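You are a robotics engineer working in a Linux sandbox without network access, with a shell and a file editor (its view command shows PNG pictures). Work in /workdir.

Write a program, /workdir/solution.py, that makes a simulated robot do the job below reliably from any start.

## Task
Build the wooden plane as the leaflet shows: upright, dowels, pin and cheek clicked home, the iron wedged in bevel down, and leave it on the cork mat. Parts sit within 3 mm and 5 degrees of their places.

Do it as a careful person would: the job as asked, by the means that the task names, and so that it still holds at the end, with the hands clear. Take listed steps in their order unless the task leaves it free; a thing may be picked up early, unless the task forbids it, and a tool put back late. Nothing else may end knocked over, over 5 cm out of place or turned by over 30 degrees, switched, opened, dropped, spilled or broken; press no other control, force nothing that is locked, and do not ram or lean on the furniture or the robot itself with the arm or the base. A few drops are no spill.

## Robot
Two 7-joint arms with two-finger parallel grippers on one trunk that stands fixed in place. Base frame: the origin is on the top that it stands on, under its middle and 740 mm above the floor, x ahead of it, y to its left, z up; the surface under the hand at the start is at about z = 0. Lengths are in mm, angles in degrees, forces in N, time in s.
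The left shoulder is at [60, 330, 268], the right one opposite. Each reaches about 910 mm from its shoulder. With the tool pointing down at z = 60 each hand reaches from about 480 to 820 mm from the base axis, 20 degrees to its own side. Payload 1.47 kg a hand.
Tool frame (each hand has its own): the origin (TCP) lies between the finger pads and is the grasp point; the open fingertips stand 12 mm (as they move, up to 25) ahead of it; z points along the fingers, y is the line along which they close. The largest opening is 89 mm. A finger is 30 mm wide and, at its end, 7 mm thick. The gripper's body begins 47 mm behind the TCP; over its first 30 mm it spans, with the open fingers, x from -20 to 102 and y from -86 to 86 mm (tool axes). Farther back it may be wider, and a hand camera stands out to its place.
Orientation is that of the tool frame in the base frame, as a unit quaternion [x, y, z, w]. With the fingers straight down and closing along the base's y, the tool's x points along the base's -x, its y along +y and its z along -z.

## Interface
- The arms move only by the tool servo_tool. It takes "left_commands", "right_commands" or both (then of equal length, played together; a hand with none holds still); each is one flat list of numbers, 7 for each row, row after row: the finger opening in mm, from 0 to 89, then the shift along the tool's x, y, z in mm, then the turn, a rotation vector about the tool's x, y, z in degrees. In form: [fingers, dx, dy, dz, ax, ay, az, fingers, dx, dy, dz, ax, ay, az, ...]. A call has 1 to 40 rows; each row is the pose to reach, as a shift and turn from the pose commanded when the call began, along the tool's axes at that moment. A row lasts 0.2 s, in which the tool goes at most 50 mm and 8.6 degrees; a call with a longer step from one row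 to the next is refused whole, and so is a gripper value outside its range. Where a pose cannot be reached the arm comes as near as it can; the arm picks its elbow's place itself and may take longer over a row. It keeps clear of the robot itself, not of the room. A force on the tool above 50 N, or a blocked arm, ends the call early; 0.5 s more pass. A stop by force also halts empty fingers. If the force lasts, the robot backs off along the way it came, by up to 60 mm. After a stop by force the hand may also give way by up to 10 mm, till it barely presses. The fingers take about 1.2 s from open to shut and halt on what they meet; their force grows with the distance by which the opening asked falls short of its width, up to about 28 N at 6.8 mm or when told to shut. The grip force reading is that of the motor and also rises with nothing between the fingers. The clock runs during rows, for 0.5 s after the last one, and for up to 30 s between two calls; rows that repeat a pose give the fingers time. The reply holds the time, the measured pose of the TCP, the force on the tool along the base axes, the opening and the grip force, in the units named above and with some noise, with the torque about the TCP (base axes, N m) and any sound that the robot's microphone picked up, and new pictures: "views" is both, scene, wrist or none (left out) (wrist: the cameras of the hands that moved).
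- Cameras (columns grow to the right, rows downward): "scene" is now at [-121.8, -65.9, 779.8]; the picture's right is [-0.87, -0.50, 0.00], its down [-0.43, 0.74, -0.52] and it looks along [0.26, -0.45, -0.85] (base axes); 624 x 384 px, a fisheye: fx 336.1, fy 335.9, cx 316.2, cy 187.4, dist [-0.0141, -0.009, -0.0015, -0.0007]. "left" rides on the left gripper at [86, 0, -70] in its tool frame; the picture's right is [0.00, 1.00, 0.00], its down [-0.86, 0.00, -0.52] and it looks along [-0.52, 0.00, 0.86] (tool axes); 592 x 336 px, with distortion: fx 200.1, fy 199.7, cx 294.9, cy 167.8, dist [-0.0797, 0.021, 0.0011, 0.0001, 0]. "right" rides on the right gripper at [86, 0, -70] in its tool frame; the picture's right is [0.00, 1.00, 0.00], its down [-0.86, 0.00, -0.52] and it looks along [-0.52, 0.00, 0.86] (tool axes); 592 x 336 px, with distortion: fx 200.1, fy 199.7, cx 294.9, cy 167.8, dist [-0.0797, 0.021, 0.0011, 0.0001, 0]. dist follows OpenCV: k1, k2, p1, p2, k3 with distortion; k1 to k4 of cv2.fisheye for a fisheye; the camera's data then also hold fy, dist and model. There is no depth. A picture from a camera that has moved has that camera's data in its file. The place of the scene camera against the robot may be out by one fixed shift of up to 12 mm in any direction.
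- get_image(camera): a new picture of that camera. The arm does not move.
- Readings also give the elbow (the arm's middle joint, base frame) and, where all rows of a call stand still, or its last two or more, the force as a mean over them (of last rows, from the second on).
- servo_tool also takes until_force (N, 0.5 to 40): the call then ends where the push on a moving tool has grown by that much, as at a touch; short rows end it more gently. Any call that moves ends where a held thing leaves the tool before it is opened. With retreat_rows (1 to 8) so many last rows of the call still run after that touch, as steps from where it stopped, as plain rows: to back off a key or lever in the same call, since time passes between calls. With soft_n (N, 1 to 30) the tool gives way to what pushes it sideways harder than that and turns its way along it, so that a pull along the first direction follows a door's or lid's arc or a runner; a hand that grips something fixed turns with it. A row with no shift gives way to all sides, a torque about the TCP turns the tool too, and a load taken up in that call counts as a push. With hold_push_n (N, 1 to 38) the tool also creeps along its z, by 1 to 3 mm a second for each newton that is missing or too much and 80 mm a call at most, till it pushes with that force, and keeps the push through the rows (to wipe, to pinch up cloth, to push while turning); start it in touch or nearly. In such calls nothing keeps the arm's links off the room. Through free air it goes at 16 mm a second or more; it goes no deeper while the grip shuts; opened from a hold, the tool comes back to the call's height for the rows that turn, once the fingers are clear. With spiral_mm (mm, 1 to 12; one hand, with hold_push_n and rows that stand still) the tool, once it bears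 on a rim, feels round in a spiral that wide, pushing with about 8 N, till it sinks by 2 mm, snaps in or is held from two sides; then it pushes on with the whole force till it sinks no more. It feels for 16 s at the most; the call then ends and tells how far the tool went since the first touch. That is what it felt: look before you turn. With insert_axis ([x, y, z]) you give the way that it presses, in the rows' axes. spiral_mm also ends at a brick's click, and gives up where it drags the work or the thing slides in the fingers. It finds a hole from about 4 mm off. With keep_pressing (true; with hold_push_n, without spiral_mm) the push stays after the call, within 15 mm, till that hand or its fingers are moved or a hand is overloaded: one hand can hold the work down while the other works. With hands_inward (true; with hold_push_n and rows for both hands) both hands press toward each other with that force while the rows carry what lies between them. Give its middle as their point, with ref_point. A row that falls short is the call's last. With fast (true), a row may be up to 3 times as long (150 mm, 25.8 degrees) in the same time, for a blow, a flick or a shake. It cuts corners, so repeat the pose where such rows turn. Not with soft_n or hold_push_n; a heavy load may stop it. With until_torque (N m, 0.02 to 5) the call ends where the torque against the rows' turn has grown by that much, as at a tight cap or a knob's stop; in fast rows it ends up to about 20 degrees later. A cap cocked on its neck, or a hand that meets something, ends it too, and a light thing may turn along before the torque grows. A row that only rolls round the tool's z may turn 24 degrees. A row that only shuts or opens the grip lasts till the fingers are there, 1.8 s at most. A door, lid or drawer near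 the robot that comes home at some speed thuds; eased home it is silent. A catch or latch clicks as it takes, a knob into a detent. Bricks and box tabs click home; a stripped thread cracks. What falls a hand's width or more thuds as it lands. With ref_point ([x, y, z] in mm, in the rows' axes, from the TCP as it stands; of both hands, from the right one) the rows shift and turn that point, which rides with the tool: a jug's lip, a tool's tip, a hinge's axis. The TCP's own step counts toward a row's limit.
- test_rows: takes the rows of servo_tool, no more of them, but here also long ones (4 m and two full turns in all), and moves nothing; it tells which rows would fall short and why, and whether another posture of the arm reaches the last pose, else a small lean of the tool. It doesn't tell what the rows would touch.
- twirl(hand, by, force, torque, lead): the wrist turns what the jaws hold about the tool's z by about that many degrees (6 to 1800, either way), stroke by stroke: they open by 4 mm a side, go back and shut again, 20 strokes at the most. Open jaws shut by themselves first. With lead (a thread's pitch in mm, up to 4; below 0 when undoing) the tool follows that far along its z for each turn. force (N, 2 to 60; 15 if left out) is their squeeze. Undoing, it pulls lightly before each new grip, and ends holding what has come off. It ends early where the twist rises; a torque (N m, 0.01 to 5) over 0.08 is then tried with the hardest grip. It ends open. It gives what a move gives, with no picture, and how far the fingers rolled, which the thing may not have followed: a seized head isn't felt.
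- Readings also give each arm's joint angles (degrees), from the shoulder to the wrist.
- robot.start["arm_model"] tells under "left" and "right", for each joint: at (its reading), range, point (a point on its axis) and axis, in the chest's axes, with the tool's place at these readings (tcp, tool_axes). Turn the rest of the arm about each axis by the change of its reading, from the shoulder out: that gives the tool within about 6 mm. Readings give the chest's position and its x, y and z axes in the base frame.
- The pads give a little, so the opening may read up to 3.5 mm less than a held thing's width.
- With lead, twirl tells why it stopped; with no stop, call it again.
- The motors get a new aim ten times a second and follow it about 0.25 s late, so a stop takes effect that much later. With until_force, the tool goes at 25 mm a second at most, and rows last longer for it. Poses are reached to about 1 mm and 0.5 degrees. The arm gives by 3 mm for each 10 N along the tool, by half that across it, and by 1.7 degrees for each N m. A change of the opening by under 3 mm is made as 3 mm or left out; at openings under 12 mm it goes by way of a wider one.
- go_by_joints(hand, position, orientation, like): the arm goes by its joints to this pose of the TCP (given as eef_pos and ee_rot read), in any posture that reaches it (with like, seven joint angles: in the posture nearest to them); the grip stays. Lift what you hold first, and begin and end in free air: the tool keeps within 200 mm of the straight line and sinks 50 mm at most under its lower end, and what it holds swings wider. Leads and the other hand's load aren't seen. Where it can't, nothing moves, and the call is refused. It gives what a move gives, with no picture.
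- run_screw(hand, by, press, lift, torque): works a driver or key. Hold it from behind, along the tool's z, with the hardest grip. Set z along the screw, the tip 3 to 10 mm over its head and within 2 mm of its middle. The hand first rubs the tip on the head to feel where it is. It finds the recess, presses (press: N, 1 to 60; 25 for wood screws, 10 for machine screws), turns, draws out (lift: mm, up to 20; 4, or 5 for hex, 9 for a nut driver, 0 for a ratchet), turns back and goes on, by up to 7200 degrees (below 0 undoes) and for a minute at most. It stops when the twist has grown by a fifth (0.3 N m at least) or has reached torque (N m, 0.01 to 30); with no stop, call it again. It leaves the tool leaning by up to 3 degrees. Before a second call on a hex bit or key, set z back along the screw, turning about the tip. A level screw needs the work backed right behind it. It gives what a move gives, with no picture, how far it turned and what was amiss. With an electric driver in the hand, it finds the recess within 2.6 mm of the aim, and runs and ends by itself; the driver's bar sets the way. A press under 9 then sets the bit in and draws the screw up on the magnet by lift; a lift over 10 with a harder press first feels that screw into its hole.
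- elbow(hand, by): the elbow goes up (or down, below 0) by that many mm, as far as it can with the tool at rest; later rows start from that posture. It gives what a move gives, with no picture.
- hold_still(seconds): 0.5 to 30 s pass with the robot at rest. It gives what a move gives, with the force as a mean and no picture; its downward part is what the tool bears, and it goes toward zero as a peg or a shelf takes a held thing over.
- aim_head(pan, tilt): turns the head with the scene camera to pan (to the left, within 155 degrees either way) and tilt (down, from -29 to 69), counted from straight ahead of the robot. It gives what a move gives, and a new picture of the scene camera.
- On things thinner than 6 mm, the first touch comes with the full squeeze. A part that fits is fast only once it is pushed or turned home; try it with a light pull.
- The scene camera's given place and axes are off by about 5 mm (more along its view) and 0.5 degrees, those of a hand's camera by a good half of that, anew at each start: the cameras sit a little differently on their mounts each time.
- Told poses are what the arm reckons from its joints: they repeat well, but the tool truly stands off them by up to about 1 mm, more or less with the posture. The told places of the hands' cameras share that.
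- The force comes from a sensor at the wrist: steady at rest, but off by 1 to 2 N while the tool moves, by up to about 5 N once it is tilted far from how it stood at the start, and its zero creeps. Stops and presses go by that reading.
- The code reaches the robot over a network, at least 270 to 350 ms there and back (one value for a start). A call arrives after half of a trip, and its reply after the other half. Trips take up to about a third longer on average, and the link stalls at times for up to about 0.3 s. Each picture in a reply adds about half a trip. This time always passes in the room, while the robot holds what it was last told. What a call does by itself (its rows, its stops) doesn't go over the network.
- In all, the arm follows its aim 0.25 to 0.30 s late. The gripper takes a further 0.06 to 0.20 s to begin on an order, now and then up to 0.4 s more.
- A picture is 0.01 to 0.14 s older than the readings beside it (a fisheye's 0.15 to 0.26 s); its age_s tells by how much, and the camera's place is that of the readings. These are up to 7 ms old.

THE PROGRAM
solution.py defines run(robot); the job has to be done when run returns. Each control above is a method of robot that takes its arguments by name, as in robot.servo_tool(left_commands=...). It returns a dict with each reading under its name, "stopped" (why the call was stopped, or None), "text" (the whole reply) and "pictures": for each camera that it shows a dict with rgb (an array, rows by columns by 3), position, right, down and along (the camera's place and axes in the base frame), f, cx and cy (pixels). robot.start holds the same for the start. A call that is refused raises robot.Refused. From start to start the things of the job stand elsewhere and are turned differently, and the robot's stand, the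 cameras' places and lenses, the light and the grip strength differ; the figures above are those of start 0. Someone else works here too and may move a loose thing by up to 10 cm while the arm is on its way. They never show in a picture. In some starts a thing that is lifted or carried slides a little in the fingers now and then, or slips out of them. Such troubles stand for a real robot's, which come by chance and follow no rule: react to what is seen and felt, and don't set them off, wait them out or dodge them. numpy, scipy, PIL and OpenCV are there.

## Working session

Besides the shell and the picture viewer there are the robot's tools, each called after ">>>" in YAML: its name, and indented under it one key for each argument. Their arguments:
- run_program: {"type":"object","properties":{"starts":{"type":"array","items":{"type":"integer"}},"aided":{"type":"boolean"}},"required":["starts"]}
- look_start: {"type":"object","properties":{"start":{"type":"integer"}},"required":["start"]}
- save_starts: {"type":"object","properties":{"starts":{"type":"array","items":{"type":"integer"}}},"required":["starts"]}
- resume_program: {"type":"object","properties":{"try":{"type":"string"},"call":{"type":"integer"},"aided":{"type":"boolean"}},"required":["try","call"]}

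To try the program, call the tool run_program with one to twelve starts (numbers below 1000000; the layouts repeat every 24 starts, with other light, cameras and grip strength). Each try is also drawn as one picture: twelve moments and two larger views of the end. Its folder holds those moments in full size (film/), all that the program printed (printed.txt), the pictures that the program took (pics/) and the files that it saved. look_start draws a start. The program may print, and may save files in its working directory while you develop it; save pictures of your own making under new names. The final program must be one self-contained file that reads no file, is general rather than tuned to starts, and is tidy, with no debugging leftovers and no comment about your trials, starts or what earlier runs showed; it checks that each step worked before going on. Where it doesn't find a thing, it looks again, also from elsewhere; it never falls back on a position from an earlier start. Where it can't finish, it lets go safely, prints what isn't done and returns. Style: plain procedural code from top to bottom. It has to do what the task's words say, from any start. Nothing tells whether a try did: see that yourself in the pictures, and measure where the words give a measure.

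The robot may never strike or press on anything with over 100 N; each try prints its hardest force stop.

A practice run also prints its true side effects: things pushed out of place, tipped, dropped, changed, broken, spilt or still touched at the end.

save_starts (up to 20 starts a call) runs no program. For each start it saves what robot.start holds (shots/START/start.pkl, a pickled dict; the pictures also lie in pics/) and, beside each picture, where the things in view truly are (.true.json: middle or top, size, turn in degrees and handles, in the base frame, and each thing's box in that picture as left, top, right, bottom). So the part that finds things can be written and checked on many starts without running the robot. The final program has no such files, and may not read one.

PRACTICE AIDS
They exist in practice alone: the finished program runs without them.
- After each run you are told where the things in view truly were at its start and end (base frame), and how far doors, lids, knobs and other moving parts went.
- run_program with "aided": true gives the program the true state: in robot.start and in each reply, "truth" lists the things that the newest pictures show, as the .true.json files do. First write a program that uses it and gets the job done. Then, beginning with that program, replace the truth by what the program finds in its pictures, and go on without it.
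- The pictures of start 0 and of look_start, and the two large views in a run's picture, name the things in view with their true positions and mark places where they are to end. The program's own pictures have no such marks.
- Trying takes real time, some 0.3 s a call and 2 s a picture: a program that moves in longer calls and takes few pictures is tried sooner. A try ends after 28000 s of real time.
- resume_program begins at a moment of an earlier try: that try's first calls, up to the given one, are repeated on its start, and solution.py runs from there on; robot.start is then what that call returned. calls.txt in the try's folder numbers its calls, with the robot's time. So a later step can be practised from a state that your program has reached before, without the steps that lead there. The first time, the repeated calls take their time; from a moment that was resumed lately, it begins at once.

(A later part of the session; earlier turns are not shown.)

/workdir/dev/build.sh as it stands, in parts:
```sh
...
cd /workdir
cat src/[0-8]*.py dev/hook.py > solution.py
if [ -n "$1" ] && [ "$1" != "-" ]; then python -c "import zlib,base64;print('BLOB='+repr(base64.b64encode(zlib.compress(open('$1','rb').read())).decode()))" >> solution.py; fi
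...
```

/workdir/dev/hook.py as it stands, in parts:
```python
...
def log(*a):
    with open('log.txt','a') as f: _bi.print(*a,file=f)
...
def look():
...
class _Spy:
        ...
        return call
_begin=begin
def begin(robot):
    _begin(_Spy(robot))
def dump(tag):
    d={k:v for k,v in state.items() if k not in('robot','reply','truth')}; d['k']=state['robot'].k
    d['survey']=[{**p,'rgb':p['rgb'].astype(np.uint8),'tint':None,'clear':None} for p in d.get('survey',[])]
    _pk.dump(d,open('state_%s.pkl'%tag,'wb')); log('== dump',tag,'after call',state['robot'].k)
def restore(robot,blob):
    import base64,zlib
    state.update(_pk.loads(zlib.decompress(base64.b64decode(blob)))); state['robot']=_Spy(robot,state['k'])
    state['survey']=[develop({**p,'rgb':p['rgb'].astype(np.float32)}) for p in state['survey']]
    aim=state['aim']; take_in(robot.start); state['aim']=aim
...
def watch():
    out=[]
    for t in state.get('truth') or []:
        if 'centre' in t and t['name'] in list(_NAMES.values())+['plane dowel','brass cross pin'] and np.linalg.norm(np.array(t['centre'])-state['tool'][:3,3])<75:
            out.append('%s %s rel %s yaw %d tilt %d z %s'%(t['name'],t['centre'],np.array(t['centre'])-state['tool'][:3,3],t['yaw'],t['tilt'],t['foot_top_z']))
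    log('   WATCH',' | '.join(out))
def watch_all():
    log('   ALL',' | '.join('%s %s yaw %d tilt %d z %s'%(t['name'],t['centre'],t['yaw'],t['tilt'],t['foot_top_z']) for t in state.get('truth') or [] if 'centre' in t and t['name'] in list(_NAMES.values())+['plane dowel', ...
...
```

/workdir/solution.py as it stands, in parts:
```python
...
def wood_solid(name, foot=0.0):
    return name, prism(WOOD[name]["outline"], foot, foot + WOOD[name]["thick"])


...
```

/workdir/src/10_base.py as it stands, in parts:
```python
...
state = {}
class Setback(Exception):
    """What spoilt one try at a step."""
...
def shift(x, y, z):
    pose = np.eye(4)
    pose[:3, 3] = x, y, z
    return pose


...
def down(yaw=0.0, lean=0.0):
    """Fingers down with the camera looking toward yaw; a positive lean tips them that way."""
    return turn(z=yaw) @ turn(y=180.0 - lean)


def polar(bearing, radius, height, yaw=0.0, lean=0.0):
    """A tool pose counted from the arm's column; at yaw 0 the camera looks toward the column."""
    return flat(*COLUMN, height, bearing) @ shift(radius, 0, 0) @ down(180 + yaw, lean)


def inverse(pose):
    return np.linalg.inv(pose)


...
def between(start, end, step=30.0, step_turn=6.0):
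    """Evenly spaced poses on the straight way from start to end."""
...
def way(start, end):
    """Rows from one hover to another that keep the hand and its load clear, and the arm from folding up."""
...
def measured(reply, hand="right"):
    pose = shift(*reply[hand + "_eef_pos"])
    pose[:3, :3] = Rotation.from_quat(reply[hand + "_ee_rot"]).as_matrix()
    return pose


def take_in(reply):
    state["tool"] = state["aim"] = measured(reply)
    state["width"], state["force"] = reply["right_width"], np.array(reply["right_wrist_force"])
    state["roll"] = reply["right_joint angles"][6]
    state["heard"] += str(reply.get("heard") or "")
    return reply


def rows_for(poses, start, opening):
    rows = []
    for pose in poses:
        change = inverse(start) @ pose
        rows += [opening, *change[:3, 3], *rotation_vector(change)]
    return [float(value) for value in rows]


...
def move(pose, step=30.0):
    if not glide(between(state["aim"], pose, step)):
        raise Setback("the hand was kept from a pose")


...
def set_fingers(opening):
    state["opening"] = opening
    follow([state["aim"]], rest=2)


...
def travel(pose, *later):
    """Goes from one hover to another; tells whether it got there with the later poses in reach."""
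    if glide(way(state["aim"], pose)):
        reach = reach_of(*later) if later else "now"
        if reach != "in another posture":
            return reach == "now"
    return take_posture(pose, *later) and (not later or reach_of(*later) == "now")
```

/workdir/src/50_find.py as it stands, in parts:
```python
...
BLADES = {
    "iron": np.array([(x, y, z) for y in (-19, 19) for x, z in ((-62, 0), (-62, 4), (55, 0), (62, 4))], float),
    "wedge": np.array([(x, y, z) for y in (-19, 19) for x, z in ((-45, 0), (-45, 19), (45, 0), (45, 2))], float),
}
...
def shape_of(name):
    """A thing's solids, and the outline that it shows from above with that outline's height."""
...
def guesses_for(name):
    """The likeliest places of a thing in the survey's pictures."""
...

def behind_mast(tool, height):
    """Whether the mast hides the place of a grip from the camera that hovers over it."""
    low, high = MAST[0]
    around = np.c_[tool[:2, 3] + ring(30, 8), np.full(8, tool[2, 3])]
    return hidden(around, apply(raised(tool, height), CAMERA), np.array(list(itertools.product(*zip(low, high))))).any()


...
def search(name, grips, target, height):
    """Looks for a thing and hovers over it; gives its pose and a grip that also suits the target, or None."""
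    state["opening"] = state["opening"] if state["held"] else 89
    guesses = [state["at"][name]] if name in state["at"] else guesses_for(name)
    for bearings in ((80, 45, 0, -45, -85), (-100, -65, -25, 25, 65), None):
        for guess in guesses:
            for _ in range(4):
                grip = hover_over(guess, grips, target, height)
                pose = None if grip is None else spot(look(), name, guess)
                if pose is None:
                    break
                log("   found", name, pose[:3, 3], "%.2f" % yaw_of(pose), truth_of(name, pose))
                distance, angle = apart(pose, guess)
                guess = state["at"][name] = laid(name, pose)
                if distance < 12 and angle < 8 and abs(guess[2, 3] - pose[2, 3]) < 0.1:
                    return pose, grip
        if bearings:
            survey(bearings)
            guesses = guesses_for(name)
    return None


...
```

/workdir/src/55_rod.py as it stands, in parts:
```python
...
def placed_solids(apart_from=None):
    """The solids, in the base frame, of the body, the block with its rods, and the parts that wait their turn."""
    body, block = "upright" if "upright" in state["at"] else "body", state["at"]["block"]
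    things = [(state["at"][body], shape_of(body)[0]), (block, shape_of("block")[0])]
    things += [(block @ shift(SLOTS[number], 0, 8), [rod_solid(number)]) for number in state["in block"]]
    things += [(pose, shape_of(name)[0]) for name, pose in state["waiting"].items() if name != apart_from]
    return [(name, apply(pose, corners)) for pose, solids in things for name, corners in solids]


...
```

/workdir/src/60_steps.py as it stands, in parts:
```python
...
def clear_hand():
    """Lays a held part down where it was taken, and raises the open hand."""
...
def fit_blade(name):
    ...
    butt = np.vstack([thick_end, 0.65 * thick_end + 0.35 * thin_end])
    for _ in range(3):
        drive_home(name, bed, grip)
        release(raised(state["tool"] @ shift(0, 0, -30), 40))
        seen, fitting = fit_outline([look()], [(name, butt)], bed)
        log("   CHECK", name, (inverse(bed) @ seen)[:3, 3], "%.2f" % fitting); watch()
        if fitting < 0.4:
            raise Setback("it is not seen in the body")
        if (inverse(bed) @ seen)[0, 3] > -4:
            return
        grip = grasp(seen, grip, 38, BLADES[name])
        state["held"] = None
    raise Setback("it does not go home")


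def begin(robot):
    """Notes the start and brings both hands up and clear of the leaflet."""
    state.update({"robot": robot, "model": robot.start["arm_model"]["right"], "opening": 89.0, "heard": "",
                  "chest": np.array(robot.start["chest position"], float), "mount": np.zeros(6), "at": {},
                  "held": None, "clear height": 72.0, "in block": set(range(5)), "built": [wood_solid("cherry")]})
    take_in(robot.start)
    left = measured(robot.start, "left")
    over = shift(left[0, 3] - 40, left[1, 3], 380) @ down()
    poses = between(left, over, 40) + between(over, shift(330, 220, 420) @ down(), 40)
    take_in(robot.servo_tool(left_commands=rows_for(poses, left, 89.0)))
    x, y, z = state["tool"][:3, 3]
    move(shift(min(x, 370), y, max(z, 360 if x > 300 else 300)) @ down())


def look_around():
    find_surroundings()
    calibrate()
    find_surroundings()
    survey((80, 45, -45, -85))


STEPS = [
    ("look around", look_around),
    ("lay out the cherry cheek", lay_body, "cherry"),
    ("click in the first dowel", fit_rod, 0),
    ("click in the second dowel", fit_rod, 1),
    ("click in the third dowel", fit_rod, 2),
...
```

```bash
cd /workdir; python - <<'E'
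import re
def sub(f,a,b,n=1):
    s=open(f).read(); assert s.count(a)>=1,(f,a); open(f,'w').write(s.replace(a,b) if n==0 else s.replace(a,b,n))
sub('src/50_find.py','''def behind_mast(''','''def places_of(name):
    """Where a thing was last seen, or else its likeliest places."""
    return [state["at"][name]] if name in state["at"] else guesses_for(name)


def behind_mast(''')
sub('src/50_find.py','''    guesses = [state["at"][name]] if name in state["at"] else guesses_for(name)
    for bearings''','''    guesses = places_of(name)
    for bearings''')
sub('src/55_rod.py','''    things += [(pose, shape_of(name)[0]) for name, pose in state["waiting"].items() if name != apart_from]
''','''    others = {"heel", "toe", "walnut", *BLADES} - {apart_from, *dict(state["built"])}
    things += [(pose, shape_of(name)[0]) for name in sorted(others) for pose in places_of(name)[:1]]
''')
sub('src/60_steps.py','''        if (inverse(bed) @ seen)[0, 3] > -4:
            return''','''        if (inverse(bed) @ seen)[0, 3] > -4:
            state["at"][name] = seen
            return''')
E
cat > src/90_run.py <<'E'


def carry_out(title, action, *arguments):
    """Tries a step till it has worked, and tells whether it has."""
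    for state["tries"] in range(8):
        try:
            if state["tries"]:
                clear_hand()
            action(*arguments)
            return True
        except (Setback, state["robot"].Refused) as trouble:
            print(f"Could not {title}: {trouble}.")
    return False


def withdraw():
    """Lays down what is still held and takes the hand away from the work."""
    if state["held"]:
        clear_hand()
    set_fingers(89)
    travel(polar(0, 210, 220, 0, -10))


def run(robot):
    note_start(robot)
    left_to_do = list(STEPS)
    while left_to_do and carry_out(*left_to_do[0]):
        left_to_do.pop(0)
    carry_out("take the hand away", withdraw)
    print("Not done: " + "; ".join(step[0] for step in left_to_do) + "." if left_to_do else "The plane is built.")
E
cat runs/046_start38/printed.txt | head; ls runs/046_start38 | head -20; tail -5 runs/046_start38/log.txt
```

```text
calls.txt
film
film.png
log.txt
p001.pkl
p002.pkl
p003.pkl
p004.pkl
p005.pkl
p006.pkl
p007.pkl
p008.pkl
p009.pkl
p010.pkl
p011.pkl
p012.pkl
p013.pkl
p014.pkl
p015.pkl
p016.pkl
   WATCH 
== dump 14 after call 364
==== DONE
365 travel  t710 [270.4, -329.4, 200.4] F [0.6, -0.4, 0.0] w 54.0 q -14 -71 12 170 13 71 -12  
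   look 57 run<<module>
```

```bash
cd /workdir; python - <<'E'
def sub(f,a,b,n=1):
    s=open(f).read(); assert s.count(a)>=1,(f,a); open(f,'w').write(s.replace(a,b) if n==0 else s.replace(a,b,n))
s=open('src/60_steps.py').read()
i=s.index('def begin(robot):'); j=s.index('def look_around')
s=s[:i]+'''def raise_hands():
    """Brings both hands up and clear of the leaflet, and the left one out of the way."""
    over = shift(state["left"][0, 3] - 40, state["left"][1, 3], 380) @ down()
    poses = between(state["left"], over, 40) + between(over, shift(330, 220, 420) @ down(), 40)
    if take_in(state["robot"].servo_tool(left_commands=rows_for(poses, state["left"], 89.0)))["stopped"]:
        raise Setback("the left hand was stopped")
    x, y, z = state["tool"][:3, 3]
    move(shift(min(x, 370), y, max(z, 360 if x > 300 else 300)) @ down())


'''+s[j:]
s=s.replace('''    ("look around", look_around),''','''    ("raise the hands", raise_hands),
    ("look around", look_around),''')
open('src/60_steps.py','w').write(s)
sub('src/10_base.py','''    state["width"], state["force"] = reply["right_width"], np.array(reply["right_wrist_force"])
''','''    state["left"] = measured(reply, "left")
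    state["width"], state["force"] = reply["right_width"], np.array(reply["right_wrist_force"])
''')
sub('src/90_run.py','''def run(robot):
    note_start(robot)
''','''def note_start(robot):
    state.clear()
    state.update({"robot": robot, "model": robot.start["arm_model"]["right"], "opening": 89.0, "heard": "",
                  "chest": np.array(robot.start["chest position"], float), "mount": np.zeros(6), "at": {},
                  "held": None, "clear height": 72.0, "in block": set(range(5)), "built": [wood_solid("cherry")]})
    take_in(robot.start)


def run(robot):
    note_start(robot)
''')
s=open('dev/hook.py').read()
i=s.index('_begin=begin'); j=s.index('def dump')
s=s[:i]+s[j:]
i=s.index('def run(robot):')
s=s[:i]+'''def run(robot):
    import traceback
    first=-1
    if 'BLOB' in globals(): restore(robot,BLOB); first=state['step']+1
    else: note_start(_Spy(robot))
    try:
        for k in range(first,min(len(STEPS)-1,globals().get('LAST',99)+1)):
            state['step']=k; title,action,*args=STEPS[k+1]; log('==== STEP',k,title)
            t0=globals().get('FIRST_TRY',0) if k==first else 0
            for state['tries'] in range(t0,t0+globals().get('TRIES',8)):
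                try:
                    if state['tries']: clear_hand()
                    action(*args); break
                except (Setback,robot.Refused) as e:
                    log('==== SETBACK',e); look(); watch_all(); dump('set%02d_%d'%(k,state['tries']))
            else: raise Setback('gave up')
            if k>=0: dump('%02d'%k)
        log('==== DONE'); withdraw(); look()
    except Exception:
        log('==== FAILED',traceback.format_exc()); look()
'''
open('dev/hook.py','w').write(s)
E
sed -i 's#cat src/\[0-8\]\*.py dev/hook.py#cat src/[0-9]*.py dev/hook.py#' dev/build.sh
cat > dev/final.sh <<'E'
#!/bin/bash
cd /workdir
cat src/[0-9]*.py | grep -v -E '^\s*(log\(|look\(\); watch\(\)|watch(_all)?\(\))' > solution.py
python -c "import ast;ast.parse(open('/workdir/solution.py').read())"
grep -n -E 'log\(|watch|truth' solution.py | grep -v np.log
wc -l solution.py
E
chmod +x dev/final.sh; dev/final.sh; grep -n "length = \|sunk = \|in_view, alike = share(look" solution.py
```

```text
1458 solution.py
1248:    length = state["tool"][2, 3] - beside[2, 3]
1289:    in_view, alike = share(look(), name, apply(body, inner_points(part["outline"], part["seat"] + part["thick"])))
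1339:        sunk = (bed @ grip)[2, 3] - state["tool"][2, 3]
```

>>> run_program:
  starts: [120,121,122,123,124,125,126,127,128,129,130,131]

```text
start 120: the program ran to its end; ended at 716 s after 345 calls; force stops 0; side effects: none; picture: runs/049_start120/film.png
truly, at the start (base frame, mm): cork mat top [165.0, -330.0, 4.0], turned -90.0 degrees; cherry plane cheek middle [193.0, -329.0, 9.0], turned -100.0 degrees; heel block middle [172.0, -112.0, 20.0], turned -115.0 degrees; toe block middle [80.0, -119.0, 20.0], turned -89.0 degrees; thick plane iron middle [243.0, -558.0, 18.0], turned -104.0 degrees; plane wedge middle [175.0, -542.0, 21.0], turned -104.0 degrees; plane dowel middle [280.0, -42.0, 36.0], turned -89.0 degrees; plane dowel middle [280.0, -76.0, 36.0], turned -89.0 degrees; plane dowel middle [281.0, -144.0, 36.0], turned -89.0 degrees; plane dowel middle [281.0, -178.0, 36.0], turned -89.0 degrees; brass cross pin middle [280.0, -110.0, 36.0], turned -89.0 degrees; walnut plane cheek middle [22.0, -527.0, 5.0], turned -72.0 degrees; dowel block middle [280.0, -110.0, 12.0], turned -89.0 degrees; ribbed rest middle [209.0, -550.0, 8.0], turned -104.0 degrees; wooden plane leaflet middle [440.0, -332.0, 133.0], turned -97.0 degrees; raised panel middle [225.0, 108.0, 9.0], turned -90.0 degrees
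truly, at the end (base frame, mm): cork mat top [165.0, -330.0, 4.0], turned -90.0 degrees; cherry plane cheek middle [276.0, -336.0, 30.0], turned -89.0 degrees; heel block middle [251.0, -298.0, 30.0], turned -89.0 degrees; toe block middle [253.0, -397.0, 30.0], turned -89.0 degrees; thick plane iron middle [251.0, -316.0, 47.0], turned -89.0 degrees; plane wedge middle [251.0, -323.0, 50.0], turned -88.0 degrees; brass cross pin middle [250.0, -343.0, 39.0], turned -89.0 degrees; walnut plane cheek middle [227.0, -336.0, 30.0], turned -89.0 degrees; wooden plane leaflet middle [440.0, -332.0, 133.0], turned -97.0 degrees; dowel block middle [280.0, -110.0, 12.0], turned -89.0 degrees; ribbed rest middle [209.0, -550.0, 8.0], turned -104.0 degrees; panelled door leaflet middle [479.0, 420.0, 133.0], turned -90.0 degrees; raised panel middle [225.0, 200.0, 9.0], turned -90.0 degrees; raised panel middle [225.0, 108.0, 9.0], turned -90.0 degrees
The plane is built.

start 121: the program ran to its end; ended at 779 s after 391 calls; force stops 0; side effects: none; picture: runs/049_start121/film.png
truly, at the start (base frame, mm): cork mat top [165.0, -330.0, 4.0], turned -90.0 degrees; cherry plane cheek middle [222.0, -339.0, 9.0], turned -90.0 degrees; heel block middle [200.0, -125.0, 20.0], turned -85.0 degrees; toe block middle [5.0, -156.0, 20.0], turned -73.0 degrees; thick plane iron middle [313.0, -581.0, 18.0], turned -104.0 degrees; plane wedge middle [245.0, -564.0, 21.0], turned -104.0 degrees; plane dowel middle [276.0, -65.0, 36.0], turned -86.0 degrees; plane dowel middle [281.0, -133.0, 36.0], turned -86.0 degrees; plane dowel middle [283.0, -167.0, 36.0], turned -86.0 degrees; brass cross pin middle [278.0, -99.0, 36.0], turned -86.0 degrees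; walnut plane cheek middle [113.0, -615.0, 5.0], turned -87.0 degrees; wooden plane leaflet middle [455.0, -259.0, 133.0], turned -100.0 degrees; dowel block middle [278.0, -99.0, 12.0], turned -86.0 degrees; raised panel middle [225.0, 108.0, 9.0], turned -90.0 degrees; ribbed rest middle [279.0, -573.0, 8.0], turned -104.0 degrees; raised panel middle [225.0, 200.0, 9.0], turned -90.0 degrees
truly, at the end (base frame, mm): cork mat top [165.0, -330.0, 4.0], turned -90.0 degrees; cherry plane cheek middle [276.0, -336.0, 30.0], turned -91.0 degrees; heel block middle [252.0, -298.0, 30.0], turned -91.0 degrees; toe block middle [251.0, -397.0, 30.0], turned -91.0 degrees; thick plane iron middle [252.0, -316.0, 46.0], turned -91.0 degrees; plane wedge middle [252.0, -322.0, 50.0], turned -91.0 degrees; brass cross pin middle [250.0, -342.0, 39.0], turned -91.0 degrees; walnut plane cheek middle [227.0, -335.0, 30.0], turned -91.0 degrees; wooden plane leaflet middle [455.0, -259.0, 133.0], turned -100.0 degrees; dowel block middle [278.0, -99.0, 12.0], turned -86.0 degrees; ribbed rest middle [279.0, -573.0, 8.0], turned -104.0 degrees; panelled door leaflet middle [479.0, 420.0, 133.0], turned -90.0 degrees; raised panel middle [225.0, 200.0, 9.0], turned -90.0 degrees; raised panel middle [225.0, 108.0, 9.0], turned -90.0 degrees
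Could not fit the heel block: the fingers met something on their way down.
The plane is built.

start 122: the program ran to its end; ended at 755 s after 367 calls; force stops 0; side effects: none; picture: runs/049_start122/film.png
truly, at the start (base frame, mm): cork mat top [165.0, -330.0, 4.0], turned -90.0 degrees; cherry plane cheek middle [210.0, -329.0, 9.0], turned -94.0 degrees; heel block middle [191.0, -115.0, 20.0], turned -82.0 degrees; toe block middle [53.0, -147.0, 20.0], turned -92.0 degrees; thick plane iron middle [255.0, -586.0, 18.0], turned -90.0 degrees; plane wedge middle [185.0, -586.0, 21.0], turned -90.0 degrees; plane dowel middle [284.0, -59.0, 36.0], turned -97.0 degrees; plane dowel middle [275.0, -127.0, 36.0], turned -97.0 degrees; plane dowel middle [270.0, -160.0, 36.0], turned -97.0 degrees; brass cross pin middle [279.0, -93.0, 36.0], turned -97.0 degrees; walnut plane cheek middle [73.0, -600.0, 5.0], turned -80.0 degrees; ribbed rest middle [220.0, -586.0, 8.0], turned -90.0 degrees; dowel block middle [279.0, -93.0, 12.0], turned -97.0 degrees; wooden plane leaflet middle [508.0, -321.0, 133.0], turned -94.0 degrees; raised panel middle [225.0, 108.0, 9.0], turned -90.0 degrees; raised panel middle [225.0, 200.0, 9.0], turned -90.0 degrees
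truly, at the end (base frame, mm): cork mat top [165.0, -330.0, 4.0], turned -90.0 degrees; cherry plane cheek middle [278.0, -335.0, 30.0], turned -91.0 degrees; heel block middle [254.0, -297.0, 30.0], turned -91.0 degrees; toe block middle [253.0, -396.0, 30.0], turned -91.0 degrees; thick plane iron middle [254.0, -315.0, 47.0], turned -91.0 degrees; plane wedge middle [255.0, -322.0, 50.0], turned -91.0 degrees; brass cross pin middle [252.0, -342.0, 39.0], turned -91.0 degrees; walnut plane cheek middle [229.0, -335.0, 30.0], turned -91.0 degrees; wooden plane leaflet middle [508.0, -321.0, 133.0], turned -94.0 degrees; dowel block middle [279.0, -93.0, 12.0], turned -98.0 degrees; ribbed rest middle [220.0, -586.0, 8.0], turned -90.0 degrees; panelled door leaflet middle [479.0, 420.0, 133.0], turned -90.0 degrees; raised panel middle [225.0, 200.0, 9.0], turned -90.0 degrees; raised panel middle [225.0, 108.0, 9.0], turned -90.0 degrees
Could not roll the body upright: the body did not roll onto its sole.
The plane is built.

start 123: the program ran to its end; ended at 875 s after 426 calls; force stops 0; side effects: none; picture: runs/049_start123/film.png
truly, at the start (base frame, mm): cork mat top [165.0, -330.0, 4.0], turned -90.0 degrees; cherry plane cheek middle [184.0, -338.0, 9.0], turned -82.0 degrees; heel block middle [149.0, -89.0, 20.0], turned -97.0 degrees; toe block middle [37.0, -136.0, 20.0], turned -85.0 degrees; thick plane iron middle [263.0, -568.0, 18.0], turned -116.0 degrees; plane dowel middle [330.0, -11.0, 36.0], turned -104.0 degrees; plane dowel middle [322.0, -44.0, 36.0], turned -104.0 degrees; plane dowel middle [305.0, -110.0, 36.0], turned -104.0 degrees; plane dowel middle [297.0, -143.0, 36.0], turned -104.0 degrees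; brass cross pin middle [313.0, -77.0, 36.0], turned -104.0 degrees; walnut plane cheek middle [62.0, -617.0, 5.0], turned -71.0 degrees; wooden plane leaflet middle [499.0, -374.0, 133.0], turned -94.0 degrees; dowel block middle [313.0, -77.0, 12.0], turned -104.0 degrees; ribbed rest middle [232.0, -552.0, 8.0], turned -116.0 degrees; raised panel middle [225.0, 108.0, 9.0], turned -90.0 degrees; raised panel middle [225.0, 200.0, 9.0], turned -90.0 degrees
truly, at the end (base frame, mm): cork mat top [165.0, -330.0, 4.0], turned -90.0 degrees; cherry plane cheek middle [278.0, -333.0, 30.0], turned -91.0 degrees; heel block middle [254.0, -295.0, 30.0], turned -91.0 degrees; toe block middle [253.0, -394.0, 30.0], turned -91.0 degrees; thick plane iron middle [254.0, -313.0, 47.0], turned -91.0 degrees; plane wedge middle [255.0, -320.0, 50.0], turned -91.0 degrees; plane dowel middle [253.0, -261.0, 28.0], turned -91.0 degrees; plane dowel middle [253.0, -307.0, 20.0], turned -91.0 degrees; plane dowel middle [252.0, -387.0, 18.0], turned -91.0 degrees; plane dowel middle [251.0, -409.0, 34.0], turned -91.0 degrees; brass cross pin middle [252.0, -340.0, 39.0], turned -91.0 degrees; walnut plane cheek middle [229.0, -333.0, 30.0], turned -91.0 degrees; wooden plane leaflet middle [499.0, -374.0, 133.0], turned -94.0 degrees; ribbed rest middle [232.0, -552.0, 8.0], turned -116.0 degrees; dowel block middle [314.0, -76.0, 12.0], turned -104.0 degrees; panelled door leaflet middle [479.0, 420.0, 133.0], turned -90.0 degrees
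Could not fit the toe block: the part slipped out of the fingers.
Could not put on the walnut cheek: the part slipped out of the fingers.
Could not put on the walnut cheek: the part slipped out of the fingers.
The plane is built.

start 124: the program ran to its end; ended at 700 s after 351 calls; force stops 0; side effects: none; picture: runs/049_start124/film.png
truly, at the start (base frame, mm): cork mat top [165.0, -330.0, 4.0], turned -90.0 degrees; cherry plane cheek middle [223.0, -336.0, 9.0], turned -91.0 degrees; heel block middle [142.0, -94.0, 20.0], turned -83.0 degrees; toe block middle [56.0, -136.0, 20.0], turned -64.0 degrees; thick plane iron middle [246.0, -566.0, 18.0], turned -72.0 degrees; plane wedge middle [180.0, -588.0, 21.0], turned -72.0 degrees; plane dowel middle [289.0, -50.0, 36.0], turned -67.0 degrees; plane dowel middle [302.0, -81.0, 36.0], turned -67.0 degrees; plane dowel middle [329.0, -144.0, 36.0], turned -67.0 degrees; plane dowel middle [342.0, -175.0, 36.0], turned -67.0 degrees; brass cross pin middle [316.0, -112.0, 36.0], turned -67.0 degrees; walnut plane cheek middle [0.0, -573.0, 5.0], turned -94.0 degrees; dowel block middle [316.0, -112.0, 12.0], turned -67.0 degrees; ribbed rest middle [213.0, -577.0, 8.0], turned -72.0 degrees; raised panel middle [225.0, 108.0, 9.0], turned -90.0 degrees; raised panel middle [225.0, 200.0, 9.0], turned -90.0 degrees
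truly, at the end (base frame, mm): cork mat top [165.0, -330.0, 4.0], turned -90.0 degrees; cherry plane cheek middle [273.0, -334.0, 30.0], turned -89.0 degrees; heel block middle [248.0, -297.0, 30.0], turned -89.0 degrees; toe block middle [250.0, -396.0, 30.0], turned -89.0 degrees; thick plane iron middle [248.0, -315.0, 47.0], turned -89.0 degrees; plane wedge middle [248.0, -322.0, 50.0], turned -89.0 degrees; plane dowel middle [248.0, -389.0, 18.0], turned -89.0 degrees; plane dowel middle [248.0, -411.0, 34.0], turned -89.0 degrees; brass cross pin middle [247.0, -342.0, 39.0], turned -89.0 degrees; walnut plane cheek middle [224.0, -335.0, 30.0], turned -89.0 degrees; wooden plane leaflet middle [454.0, -451.0, 133.0], turned -77.0 degrees; dowel block middle [314.0, -113.0, 12.0], turned -67.0 degrees; ribbed rest middle [213.0, -577.0, 8.0], turned -72.0 degrees; panelled door leaflet middle [479.0, 420.0, 133.0], turned -90.0 degrees; raised panel middle [225.0, 200.0, 9.0], turned -90.0 degrees; raised panel middle [225.0, 108.0, 9.0], turned -90.0 degrees
The plane is built.

start 125: the program ran to its end; ended at 695 s after 348 calls; force stops 0; side effects: none; picture: runs/049_start125/film.png
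truly, at the start (base frame, mm): cork mat top [165.0, -330.0, 4.0], turned -90.0 degrees; cherry plane cheek middle [186.0, -332.0, 9.0], turned -89.0 degrees; heel block middle [151.0, -114.0, 20.0], turned -91.0 degrees; toe block middle [45.0, -136.0, 20.0], turned -76.0 degrees; thick plane iron middle [239.0, -528.0, 18.0], turned -76.0 degrees; plane wedge middle [171.0, -545.0, 21.0], turned -76.0 degrees; plane dowel middle [220.0, 19.0, 36.0], turned -83.0 degrees; plane dowel middle [224.0, -14.0, 36.0], turned -83.0 degrees; plane dowel middle [232.0, -82.0, 36.0], turned -83.0 degrees; plane dowel middle [236.0, -116.0, 36.0], turned -83.0 degrees; brass cross pin middle [228.0, -48.0, 36.0], turned -83.0 degrees; walnut plane cheek middle [35.0, -552.0, 5.0], turned -66.0 degrees; ribbed rest middle [205.0, -537.0, 8.0], turned -76.0 degrees; dowel block middle [228.0, -48.0, 12.0], turned -83.0 degrees; raised panel middle [225.0, 108.0, 9.0], turned -90.0 degrees; wooden plane leaflet middle [468.0, -403.0, 133.0], turned -102.0 degrees
truly, at the end (base frame, mm): cork mat top [165.0, -330.0, 4.0], turned -90.0 degrees; cherry plane cheek middle [276.0, -332.0, 30.0], turned -90.0 degrees; heel block middle [252.0, -295.0, 30.0], turned -90.0 degrees; toe block middle [252.0, -394.0, 30.0], turned -90.0 degrees; thick plane iron middle [252.0, -312.0, 47.0], turned -90.0 degrees; plane wedge middle [251.0, -320.0, 50.0], turned -90.0 degrees; brass cross pin middle [250.0, -339.0, 39.0], turned -90.0 degrees; walnut plane cheek middle [227.0, -333.0, 30.0], turned -90.0 degrees; wooden plane leaflet middle [468.0, -403.0, 133.0], turned -102.0 degrees; ribbed rest middle [206.0, -537.0, 8.0], turned -76.0 degrees; dowel block middle [228.0, -48.0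, 12.0], turned -83.0 degrees; panelled door leaflet middle [479.0, 420.0, 133.0], turned -90.0 degrees; raised panel middle [225.0, 200.0, 9.0], turned -90.0 degrees; raised panel middle [225.0, 108.0, 9.0], turned -90.0 degrees
The plane is built.

start 126: the program ran to its end; ended at 824 s after 402 calls; force stops 0; side effects: none; picture: runs/049_start126/film.png
truly, at the start (base frame, mm): cork mat top [165.0, -330.0, 4.0], turned -90.0 degrees; cherry plane cheek middle [208.0, -334.0, 9.0], turned -92.0 degrees; heel block middle [161.0, -96.0, 20.0], turned -88.0 degrees; toe block middle [14.0, -115.0, 20.0], turned -85.0 degrees; walnut plane cheek middle [33.0, -604.0, 5.0], turned -91.0 degrees; wooden plane leaflet middle [438.0, -376.0, 133.0], turned -96.0 degrees; dowel block middle [246.0, -102.0, 12.0], turned -77.0 degrees; ribbed rest middle [229.0, -578.0, 8.0], turned -99.0 degrees; raised panel middle [225.0, 108.0, 9.0], turned -90.0 degrees; raised panel middle [225.0, 200.0, 9.0], turned -90.0 degrees
truly, at the end (base frame, mm): cork mat top [165.0, -330.0, 4.0], turned -90.0 degrees; cherry plane cheek middle [277.0, -335.0, 30.0], turned -89.0 degrees; heel block middle [252.0, -298.0, 30.0], turned -90.0 degrees; toe block middle [253.0, -397.0, 30.0], turned -90.0 degrees; thick plane iron middle [253.0, -316.0, 47.0], turned -90.0 degrees; plane wedge middle [252.0, -322.0, 50.0], turned -89.0 degrees; brass cross pin middle [251.0, -343.0, 39.0], turned -89.0 degrees; walnut plane cheek middle [228.0, -336.0, 30.0], turned -89.0 degrees; wooden plane leaflet middle [438.0, -376.0, 133.0], turned -96.0 degrees; dowel block middle [240.0, -104.0, 12.0], turned -76.0 degrees; ribbed rest middle [229.0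, -578.0, 8.0], turned -99.0 degrees; panelled door leaflet middle [479.0, 420.0, 133.0], turned -90.0 degrees; raised panel middle [225.0, 200.0, 9.0], turned -90.0 degrees; raised panel middle [225.0, 108.0, 9.0], turned -90.0 degrees
Could not put in the iron: the part has slid in the fingers.
The plane is built.

start 127: the program ran to its end; ended at 777 s after 387 calls; force stops 0; side effects: none; picture: runs/049_start127/film.png
truly, at the start (base frame, mm): cork mat top [165.0, -330.0, 4.0], turned -90.0 degrees; cherry plane cheek middle [224.0, -335.0, 9.0], turned -79.0 degrees; heel block middle [175.0, -120.0, 20.0], turned -105.0 degrees; toe block middle [63.0, -88.0, 20.0], turned -94.0 degrees; thick plane iron middle [277.0, -597.0, 18.0], turned -109.0 degrees; plane wedge middle [211.0, -575.0, 21.0], turned -109.0 degrees; plane dowel middle [271.0, -43.0, 36.0], turned -92.0 degrees; plane dowel middle [270.0, -77.0, 36.0], turned -92.0 degrees; plane dowel middle [268.0, -145.0, 36.0], turned -92.0 degrees; plane dowel middle [267.0, -179.0, 36.0], turned -92.0 degrees; brass cross pin middle [269.0, -111.0, 36.0], turned -92.0 degrees; walnut plane cheek middle [54.0, -595.0, 5.0], turned -99.0 degrees; dowel block middle [269.0, -111.0, 12.0], turned -92.0 degrees; wooden plane leaflet middle [451.0, -280.0, 133.0], turned -83.0 degrees; raised panel middle [225.0, 108.0, 9.0], turned -90.0 degrees; ribbed rest middle [244.0, -586.0, 8.0], turned -109.0 degrees
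truly, at the end (base frame, mm): cork mat top [165.0, -330.0, 4.0], turned -90.0 degrees; cherry plane cheek middle [278.0, -337.0, 30.0], turned -91.0 degrees; heel block middle [254.0, -298.0, 30.0], turned -91.0 degrees; toe block middle [253.0, -397.0, 30.0], turned -91.0 degrees; thick plane iron middle [255.0, -316.0, 47.0], turned -91.0 degrees; plane wedge middle [254.0, -323.0, 50.0], turned -91.0 degrees; plane dowel middle [253.0, -264.0, 28.0], turned -91.0 degrees; plane dowel middle [253.0, -310.0, 20.0], turned -91.0 degrees; plane dowel middle [251.0, -390.0, 18.0], turned -91.0 degrees; plane dowel middle [251.0, -412.0, 34.0], turned 89.0 degrees; brass cross pin middle [252.0, -343.0, 39.0], turned -91.0 degrees; walnut plane cheek middle [229.0, -336.0, 30.0], turned -91.0 degrees; wooden plane leaflet middle [451.0, -280.0, 133.0], turned -83.0 degrees; dowel block middle [269.0, -112.0, 12.0], turned -92.0 degrees; ribbed rest middle [244.0, -586.0, 8.0], turned -109.0 degrees; panelled door leaflet middle [479.0, 420.0, 133.0], turned -90.0 degrees
Could not drive in the wedge: the part has slid in the fingers.
The plane is built.

start 128: the program ran to its end; ended at 689 s after 344 calls; force stops 0; side effects: none; picture: runs/049_start128/film.png
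truly, at the start (base frame, mm): cork mat top [165.0, -330.0, 4.0], turned -90.0 degrees; cherry plane cheek middle [193.0, -333.0, 9.0], turned -82.0 degrees; heel block middle [184.0, -85.0, 20.0], turned -95.0 degrees; toe block middle [108.0, -130.0, 20.0], turned -85.0 degrees; thick plane iron middle [286.0, -522.0, 18.0], turned -90.0 degrees; plane wedge middle [216.0, -522.0, 21.0], turned -90.0 degrees; plane dowel middle [283.0, -51.0, 36.0], turned -97.0 degrees; plane dowel middle [279.0, -85.0, 36.0], turned -97.0 degrees; plane dowel middle [271.0, -152.0, 36.0], turned -97.0 degrees; plane dowel middle [267.0, -186.0, 36.0], turned -97.0 degrees; brass cross pin middle [275.0, -118.0, 36.0], turned -97.0 degrees; walnut plane cheek middle [98.0, -580.0, 5.0], turned -83.0 degrees; wooden plane leaflet middle [496.0, -277.0, 133.0], turned -86.0 degrees; dowel block middle [275.0, -118.0, 12.0], turned -97.0 degrees; ribbed rest middle [251.0, -522.0, 8.0], turned -90.0 degrees; raised panel middle [225.0, 108.0, 9.0], turned -90.0 degrees
truly, at the end (base frame, mm): cork mat top [165.0, -330.0, 4.0], turned -90.0 degrees; cherry plane cheek middle [277.0, -332.0, 30.0], turned -90.0 degrees; heel block middle [253.0, -294.0, 30.0], turned -90.0 degrees; toe block middle [253.0, -393.0, 30.0], turned -90.0 degrees; thick plane iron middle [253.0, -312.0, 47.0], turned -90.0 degrees; plane wedge middle [254.0, -319.0, 50.0], turned -90.0 degrees; brass cross pin middle [251.0, -339.0, 39.0], turned -90.0 degrees; walnut plane cheek middle [228.0, -332.0, 30.0], turned -90.0 degrees; wooden plane leaflet middle [496.0, -277.0, 133.0], turned -86.0 degrees; ribbed rest middle [251.0, -522.0, 8.0], turned -90.0 degrees; dowel block middle [271.0,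 -118.0, 12.0], turned -96.0 degrees; panelled door leaflet middle [479.0, 420.0, 133.0], turned -90.0 degrees; raised panel middle [225.0, 200.0, 9.0], turned -90.0 degrees; raised panel middle [225.0, 108.0, 9.0], turned -90.0 degrees
The plane is built.

start 129: the program ran to its end; ended at 765 s after 382 calls; force stops 0; side effects: none; picture: runs/049_start129/film.png
truly, at the start (base frame, mm): cork mat top [165.0, -330.0, 4.0], turned -90.0 degrees; cherry plane cheek middle [168.0, -338.0, 9.0], turned -98.0 degrees; heel block middle [171.0, -124.0, 20.0], turned -88.0 degrees; toe block middle [45.0, -143.0, 20.0], turned -98.0 degrees; thick plane iron middle [234.0, -553.0, 18.0], turned -94.0 degrees; plane wedge middle [164.0, -548.0, 21.0], turned -94.0 degrees; plane dowel middle [303.0, -40.0, 36.0], turned -105.0 degrees; plane dowel middle [294.0, -73.0, 36.0], turned -105.0 degrees; plane dowel middle [277.0, -139.0, 36.0], turned -105.0 degrees; plane dowel middle [268.0, -172.0, 36.0], turned -105.0 degrees; brass cross pin middle [285.0, -106.0, 36.0], turned -105.0 degrees; walnut plane cheek middle [24.0, -581.0, 5.0], turned -75.0 degrees; ribbed rest middle [199.0, -550.0, 8.0], turned -94.0 degrees; dowel block middle [285.0, -106.0, 12.0], turned -105.0 degrees; raised panel middle [225.0, 108.0, 9.0], turned -90.0 degrees; wooden plane leaflet middle [464.0, -370.0, 133.0], turned -96.0 degrees
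truly, at the end (base frame, mm): cork mat top [165.0, -330.0, 4.0], turned -90.0 degrees; cherry plane cheek middle [278.0, -337.0, 30.0], turned -91.0 degrees; heel block middle [254.0, -299.0, 30.0], turned -91.0 degrees; toe block middle [253.0, -398.0, 30.0], turned -91.0 degrees; thick plane iron middle [255.0, -316.0, 47.0], turned -91.0 degrees; plane wedge middle [255.0, -324.0, 50.0], turned -91.0 degrees; plane dowel middle [254.0, -264.0, 28.0], turned -91.0 degrees; plane dowel middle [253.0, -310.0, 20.0], turned -91.0 degrees; plane dowel middle [251.0, -390.0, 18.0], turned -91.0 degrees; plane dowel middle [251.0, -412.0, 34.0], turned 89.0 degrees; brass cross pin middle [252.0, -343.0, 39.0], turned -91.0 degrees; walnut plane cheek middle [229.0, -336.0, 30.0], turned -91.0 degrees; wooden plane leaflet middle [464.0, -370.0, 133.0], turned -96.0 degrees; dowel block middle [284.0, -106.0, 12.0], turned -105.0 degrees; ribbed rest middle [198.0, -550.0, 8.0], turned -94.0 degrees; panelled door leaflet middle [479.0, 420.0, 133.0], turned -90.0 degrees
Could not lay out the cherry cheek: the fingers met something on their way down.
The plane is built.

start 130: the program ran to its end; ended at 1038 s after 405 calls; force stops 0; side effects: none; picture: runs/049_start130/film.png
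truly, at the start (base frame, mm): cork mat top [165.0, -330.0, 4.0], turned -90.0 degrees; cherry plane cheek middle [182.0, -325.0, 9.0], turned -104.0 degrees; heel block middle [180.0, -80.0, 20.0], turned -77.0 degrees; toe block middle [28.0, -119.0, 20.0], turned -86.0 degrees; thick plane iron middle [331.0, -570.0, 18.0], turned -104.0 degrees; plane wedge middle [263.0, -554.0, 21.0], turned -104.0 degrees; plane dowel middle [283.0, -74.0, 36.0], turned -88.0 degrees; plane dowel middle [286.0, -142.0, 36.0], turned -88.0 degrees; plane dowel middle [287.0, -176.0, 36.0], turned -88.0 degrees; brass cross pin middle [285.0, -108.0, 36.0], turned -88.0 degrees; walnut plane cheek middle [8.0, -569.0, 5.0], turned -78.0 degrees; wooden plane leaflet middle [465.0, -246.0, 133.0], turned -98.0 degrees; dowel block middle [285.0, -108.0, 12.0], turned -88.0 degrees; raised panel middle [225.0, 108.0, 9.0], turned -90.0 degrees; raised panel middle [225.0, 200.0, 9.0], turned -90.0 degrees; ribbed rest middle [297.0, -562.0, 8.0], turned -104.0 degrees
truly, at the end (base frame, mm): cork mat top [165.0, -330.0, 4.0], turned -90.0 degrees; cherry plane cheek middle [262.0, -329.0, 9.0], turned -90.0 degrees; heel block middle [180.0, -80.0, 20.0], turned -77.0 degrees; toe block middle [28.0, -119.0, 20.0], turned -86.0 degrees; thick plane iron middle [331.0, -570.0, 18.0], turned -104.0 degrees; plane wedge middle [263.0, -554.0, 21.0], turned -104.0 degrees; plane dowel middle [282.0, -42.0, 36.0], turned -88.0 degrees; plane dowel middle [284.0, -76.0, 36.0], turned -68.0 degrees; plane dowel middle [250.0, -383.0, 35.0], turned -90.0 degrees; plane dowel middle [266.0, -405.0, 35.0], turned -90.0 degrees; brass cross pin middle [285.0, -109.0, 36.0], turned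 -86.0 degrees; walnut plane cheek middle [8.0, -569.0, 5.0], turned -78.0 degrees; wooden plane leaflet middle [465.0, -246.0, 133.0], turned -98.0 degrees; dowel block middle [285.0, -110.0, 12.0], turned -88.0 degrees; ribbed rest middle [297.0, -562.0, 8.0], turned -104.0 degrees; panelled door leaflet middle [479.0, 420.0, 133.0], turned -90.0 degrees
Could not click in the third dowel: the part did not find its way in.
Could not click in the third dowel: the fingers met something on their way down.
Could not click in the third dowel: the rod that left the fingers was not found.
Could not click in the third dowel: the fingers met something on their way down.
Could not click in the third dowel: the rod that left the fingers was not found.
Could not click in the third dowel: the rod that left the fingers was not found.
Could not click in the third dowel: the rod that left the fingers was not found.
Could not click in the third dowel: there is no room for the fingers at the fallen rod.
Not done: click in the third dowel; click in the fourth dowel; click in the pin; fit the heel block; fit the toe block; put on the walnut cheek; click the walnut cheek home; roll the body upright; set the body square on the mat; put in the iron; drive in the wedge.

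start 131: the program ran to its end; ended at 724 s after 361 calls; force stops 0; side effects: none; picture: runs/049_start131/film.png
truly, at the start (base frame, mm): cork mat top [165.0, -330.0, 4.0], turned -90.0 degrees; cherry plane cheek middle [186.0, -331.0, 9.0], turned -88.0 degrees; heel block middle [166.0, -93.0, 20.0], turned -108.0 degrees; toe block middle [74.0, -80.0, 20.0], turned -77.0 degrees; thick plane iron middle [261.0, -550.0, 18.0], turned -87.0 degrees; plane wedge middle [191.0, -554.0, 21.0], turned -87.0 degrees; plane dowel middle [305.0, -45.0, 36.0], turned -94.0 degrees; plane dowel middle [303.0, -79.0, 36.0], turned -94.0 degrees; plane dowel middle [298.0, -147.0, 36.0], turned -94.0 degrees; plane dowel middle [296.0, -181.0, 36.0], turned -94.0 degrees; brass cross pin middle [301.0, -113.0, 36.0], turned -94.0 degrees; walnut plane cheek middle [57.0, -589.0, 5.0], turned -71.0 degrees; ribbed rest middle [226.0, -552.0, 8.0], turned -87.0 degrees; dowel block middle [301.0, -113.0, 12.0], turned -94.0 degrees; wooden plane leaflet middle [475.0, -302.0, 133.0], turned -98.0 degrees; raised panel middle [225.0, 108.0, 9.0], turned -90.0 degrees
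truly, at the end (base frame, mm): cork mat top [165.0, -330.0, 4.0], turned -90.0 degrees; cherry plane cheek middle [275.0, -335.0, 30.0], turned -90.0 degrees; heel block middle [250.0, -298.0, 30.0], turned -90.0 degrees; toe block middle [251.0, -397.0, 30.0], turned -90.0 degrees; thick plane iron middle [250.0, -316.0, 47.0], turned -90.0 degrees; plane wedge middle [249.0, -322.0, 51.0], turned -89.0 degrees; plane dowel middle [248.0, -264.0, 28.0], turned -90.0 degrees; plane dowel middle [249.0, -310.0, 20.0], turned -90.0 degrees; plane dowel middle [249.0, -390.0, 18.0], turned -90.0 degrees; plane dowel middle [249.0, -412.0, 34.0], turned -90.0 degrees; brass cross pin middle [249.0, -343.0, 39.0], turned -89.0 degrees; walnut plane cheek middle [226.0, -336.0, 30.0], turned -90.0 degrees; wooden plane leaflet middle [475.0, -302.0, 133.0], turned -98.0 degrees; dowel block middle [299.0, -112.0, 12.0], turned -94.0 degrees; ribbed rest middle [225.0, -552.0, 8.0], turned -87.0 degrees; panelled door leaflet middle [479.0, 420.0, 133.0], turned -90.0 degrees
The plane is built.
```

```bash
cd /workdir; cp -r src src_v6; cp solution.py src_v6/solution_final.txt; sed -n 95,215p runs/049_start130/calls.txt | cut -c1-210; ls runs/049_start130 runs/049_start130/pics | head -40
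```

```text
95 207.1 s get_image
96 209.5 s servo_tool
97 214.6 s servo_tool
98 217.0 s servo_tool
99 219.8 s servo_tool
100 220.1 s test_rows
101 223.9 s servo_tool
102 224.3 s test_rows
103 224.7 s get_image
104 227.1 s servo_tool
105 230.3 s servo_tool
106 231.6 s servo_tool
107 232.0 s get_image
108 234.0 s servo_tool
109 235.6 s servo_tool
110 236.9 s servo_tool
111 239.3 s servo_tool
112 240.9 s servo_tool
113 243.4 s servo_tool
114 245.0 s servo_tool
115 247.2 s servo_tool
116 248.8 s servo_tool
117 251.1 s servo_tool
118 252.7 s servo_tool
119 255.1 s servo_tool
120 256.7 s servo_tool
121 259.0 s servo_tool
122 260.5 s servo_tool
123 263.1 s servo_tool
124 264.6 s servo_tool
125 267.0 s servo_tool
126 268.5 s servo_tool
127 271.2 s servo_tool
128 272.7 s servo_tool
129 275.1 s servo_tool
130 276.6 s servo_tool
131 279.1 s servo_tool
132 280.6 s servo_tool
133 283.0 s servo_tool
134 284.5 s servo_tool
135 286.9 s servo_tool
136 288.4 s servo_tool
137 291.1 s servo_tool
138 292.6 s servo_tool
139 295.2 s servo_tool
140 296.7 s servo_tool
141 299.3 s servo_tool
142 300.8 s servo_tool
143 303.1 s servo_tool
144 304.7 s servo_tool
145 307.2 s servo_tool
146 308.9 s servo_tool
147 311.4 s servo_tool
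148 313.0 s servo_tool
149 315.4 s servo_tool
150 319.2 s servo_tool
151 320.7 s servo_tool
152 324.2 s servo_tool
153 325.8 s servo_tool
154 327.7 s servo_tool
155 330.2 s servo_tool
156 330.6 s test_rows
157 334.5 s servo_tool
158 334.8 s test_rows
159 335.2 s get_image
160 343.6 s servo_tool
161 343.9 s get_image
162 347.9 s servo_tool
163 348.2 s get_image
164 352.2 s servo_tool
165 352.6 s get_image
166 361.2 s servo_tool
167 361.6 s get_image
168 367.1 s servo_tool
169 367.4 s get_image
170 372.9 s servo_tool
171 373.2 s get_image
172 381.2 s servo_tool
173 381.5 s get_image
174 385.5 s servo_tool
175 385.9 s get_image
176 389.9 s servo_tool
177 390.2 s get_image
178 394.8 s test_rows
179 398.6 s servo_tool
180 399.0 s test_rows
181 400.9 s servo_tool
182 404.8 s servo_tool
183 406.6 s servo_tool
184 408.5 s servo_tool
185 410.8 s servo_tool
186 411.2 s test_rows
187 417.4 s servo_tool
188 417.8 s test_rows
189 418.1 s get_image
190 426.4 s servo_tool
191 426.8 s get_image
192 430.8 s servo_tool
193 431.2 s get_image
194 435.2 s servo_tool
195 435.6 s get_image
196 444.1 s servo_tool
197 444.6 s get_image
198 450.0 s servo_tool
199 450.4 s get_image
200 455.8 s servo_tool
201 456.2 s get_image
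202 464.8 s servo_tool
203 465.1 s get_image
204 469.2 s servo_tool
205 469.5 s get_image
206 473.5 s servo_tool
207 473.8 s get_image
208 482.4 s servo_tool
209 482.7 s get_image
210 487.3 s servo_tool
211 487.6 s get_image
212 492.3 s servo_tool
213 492.6 s get_image
214 501.0 s servo_tool
215 501.4 s get_image
runs/049_start130:
calls.txt
film
film.png
pics
printed.txt
solution.py

runs/049_start130/pics:
000_left.json
000_left.png
000_right.json
000_right.png
000_scene.json
000_scene.png
005_right.json
005_right.png
007_right.json
007_right.png
010_right.json
010_right.png
012_right.json
012_right.png
015_right.json
015_right.png
017_right.json
017_right.png
020_right.json
020_right.png
023_right.json
023_right.png
025_right.json
025_right.png
028_right.json
028_right.png
030_right.json
030_right.png
037_right.json
037_right.png
055_right.json
```

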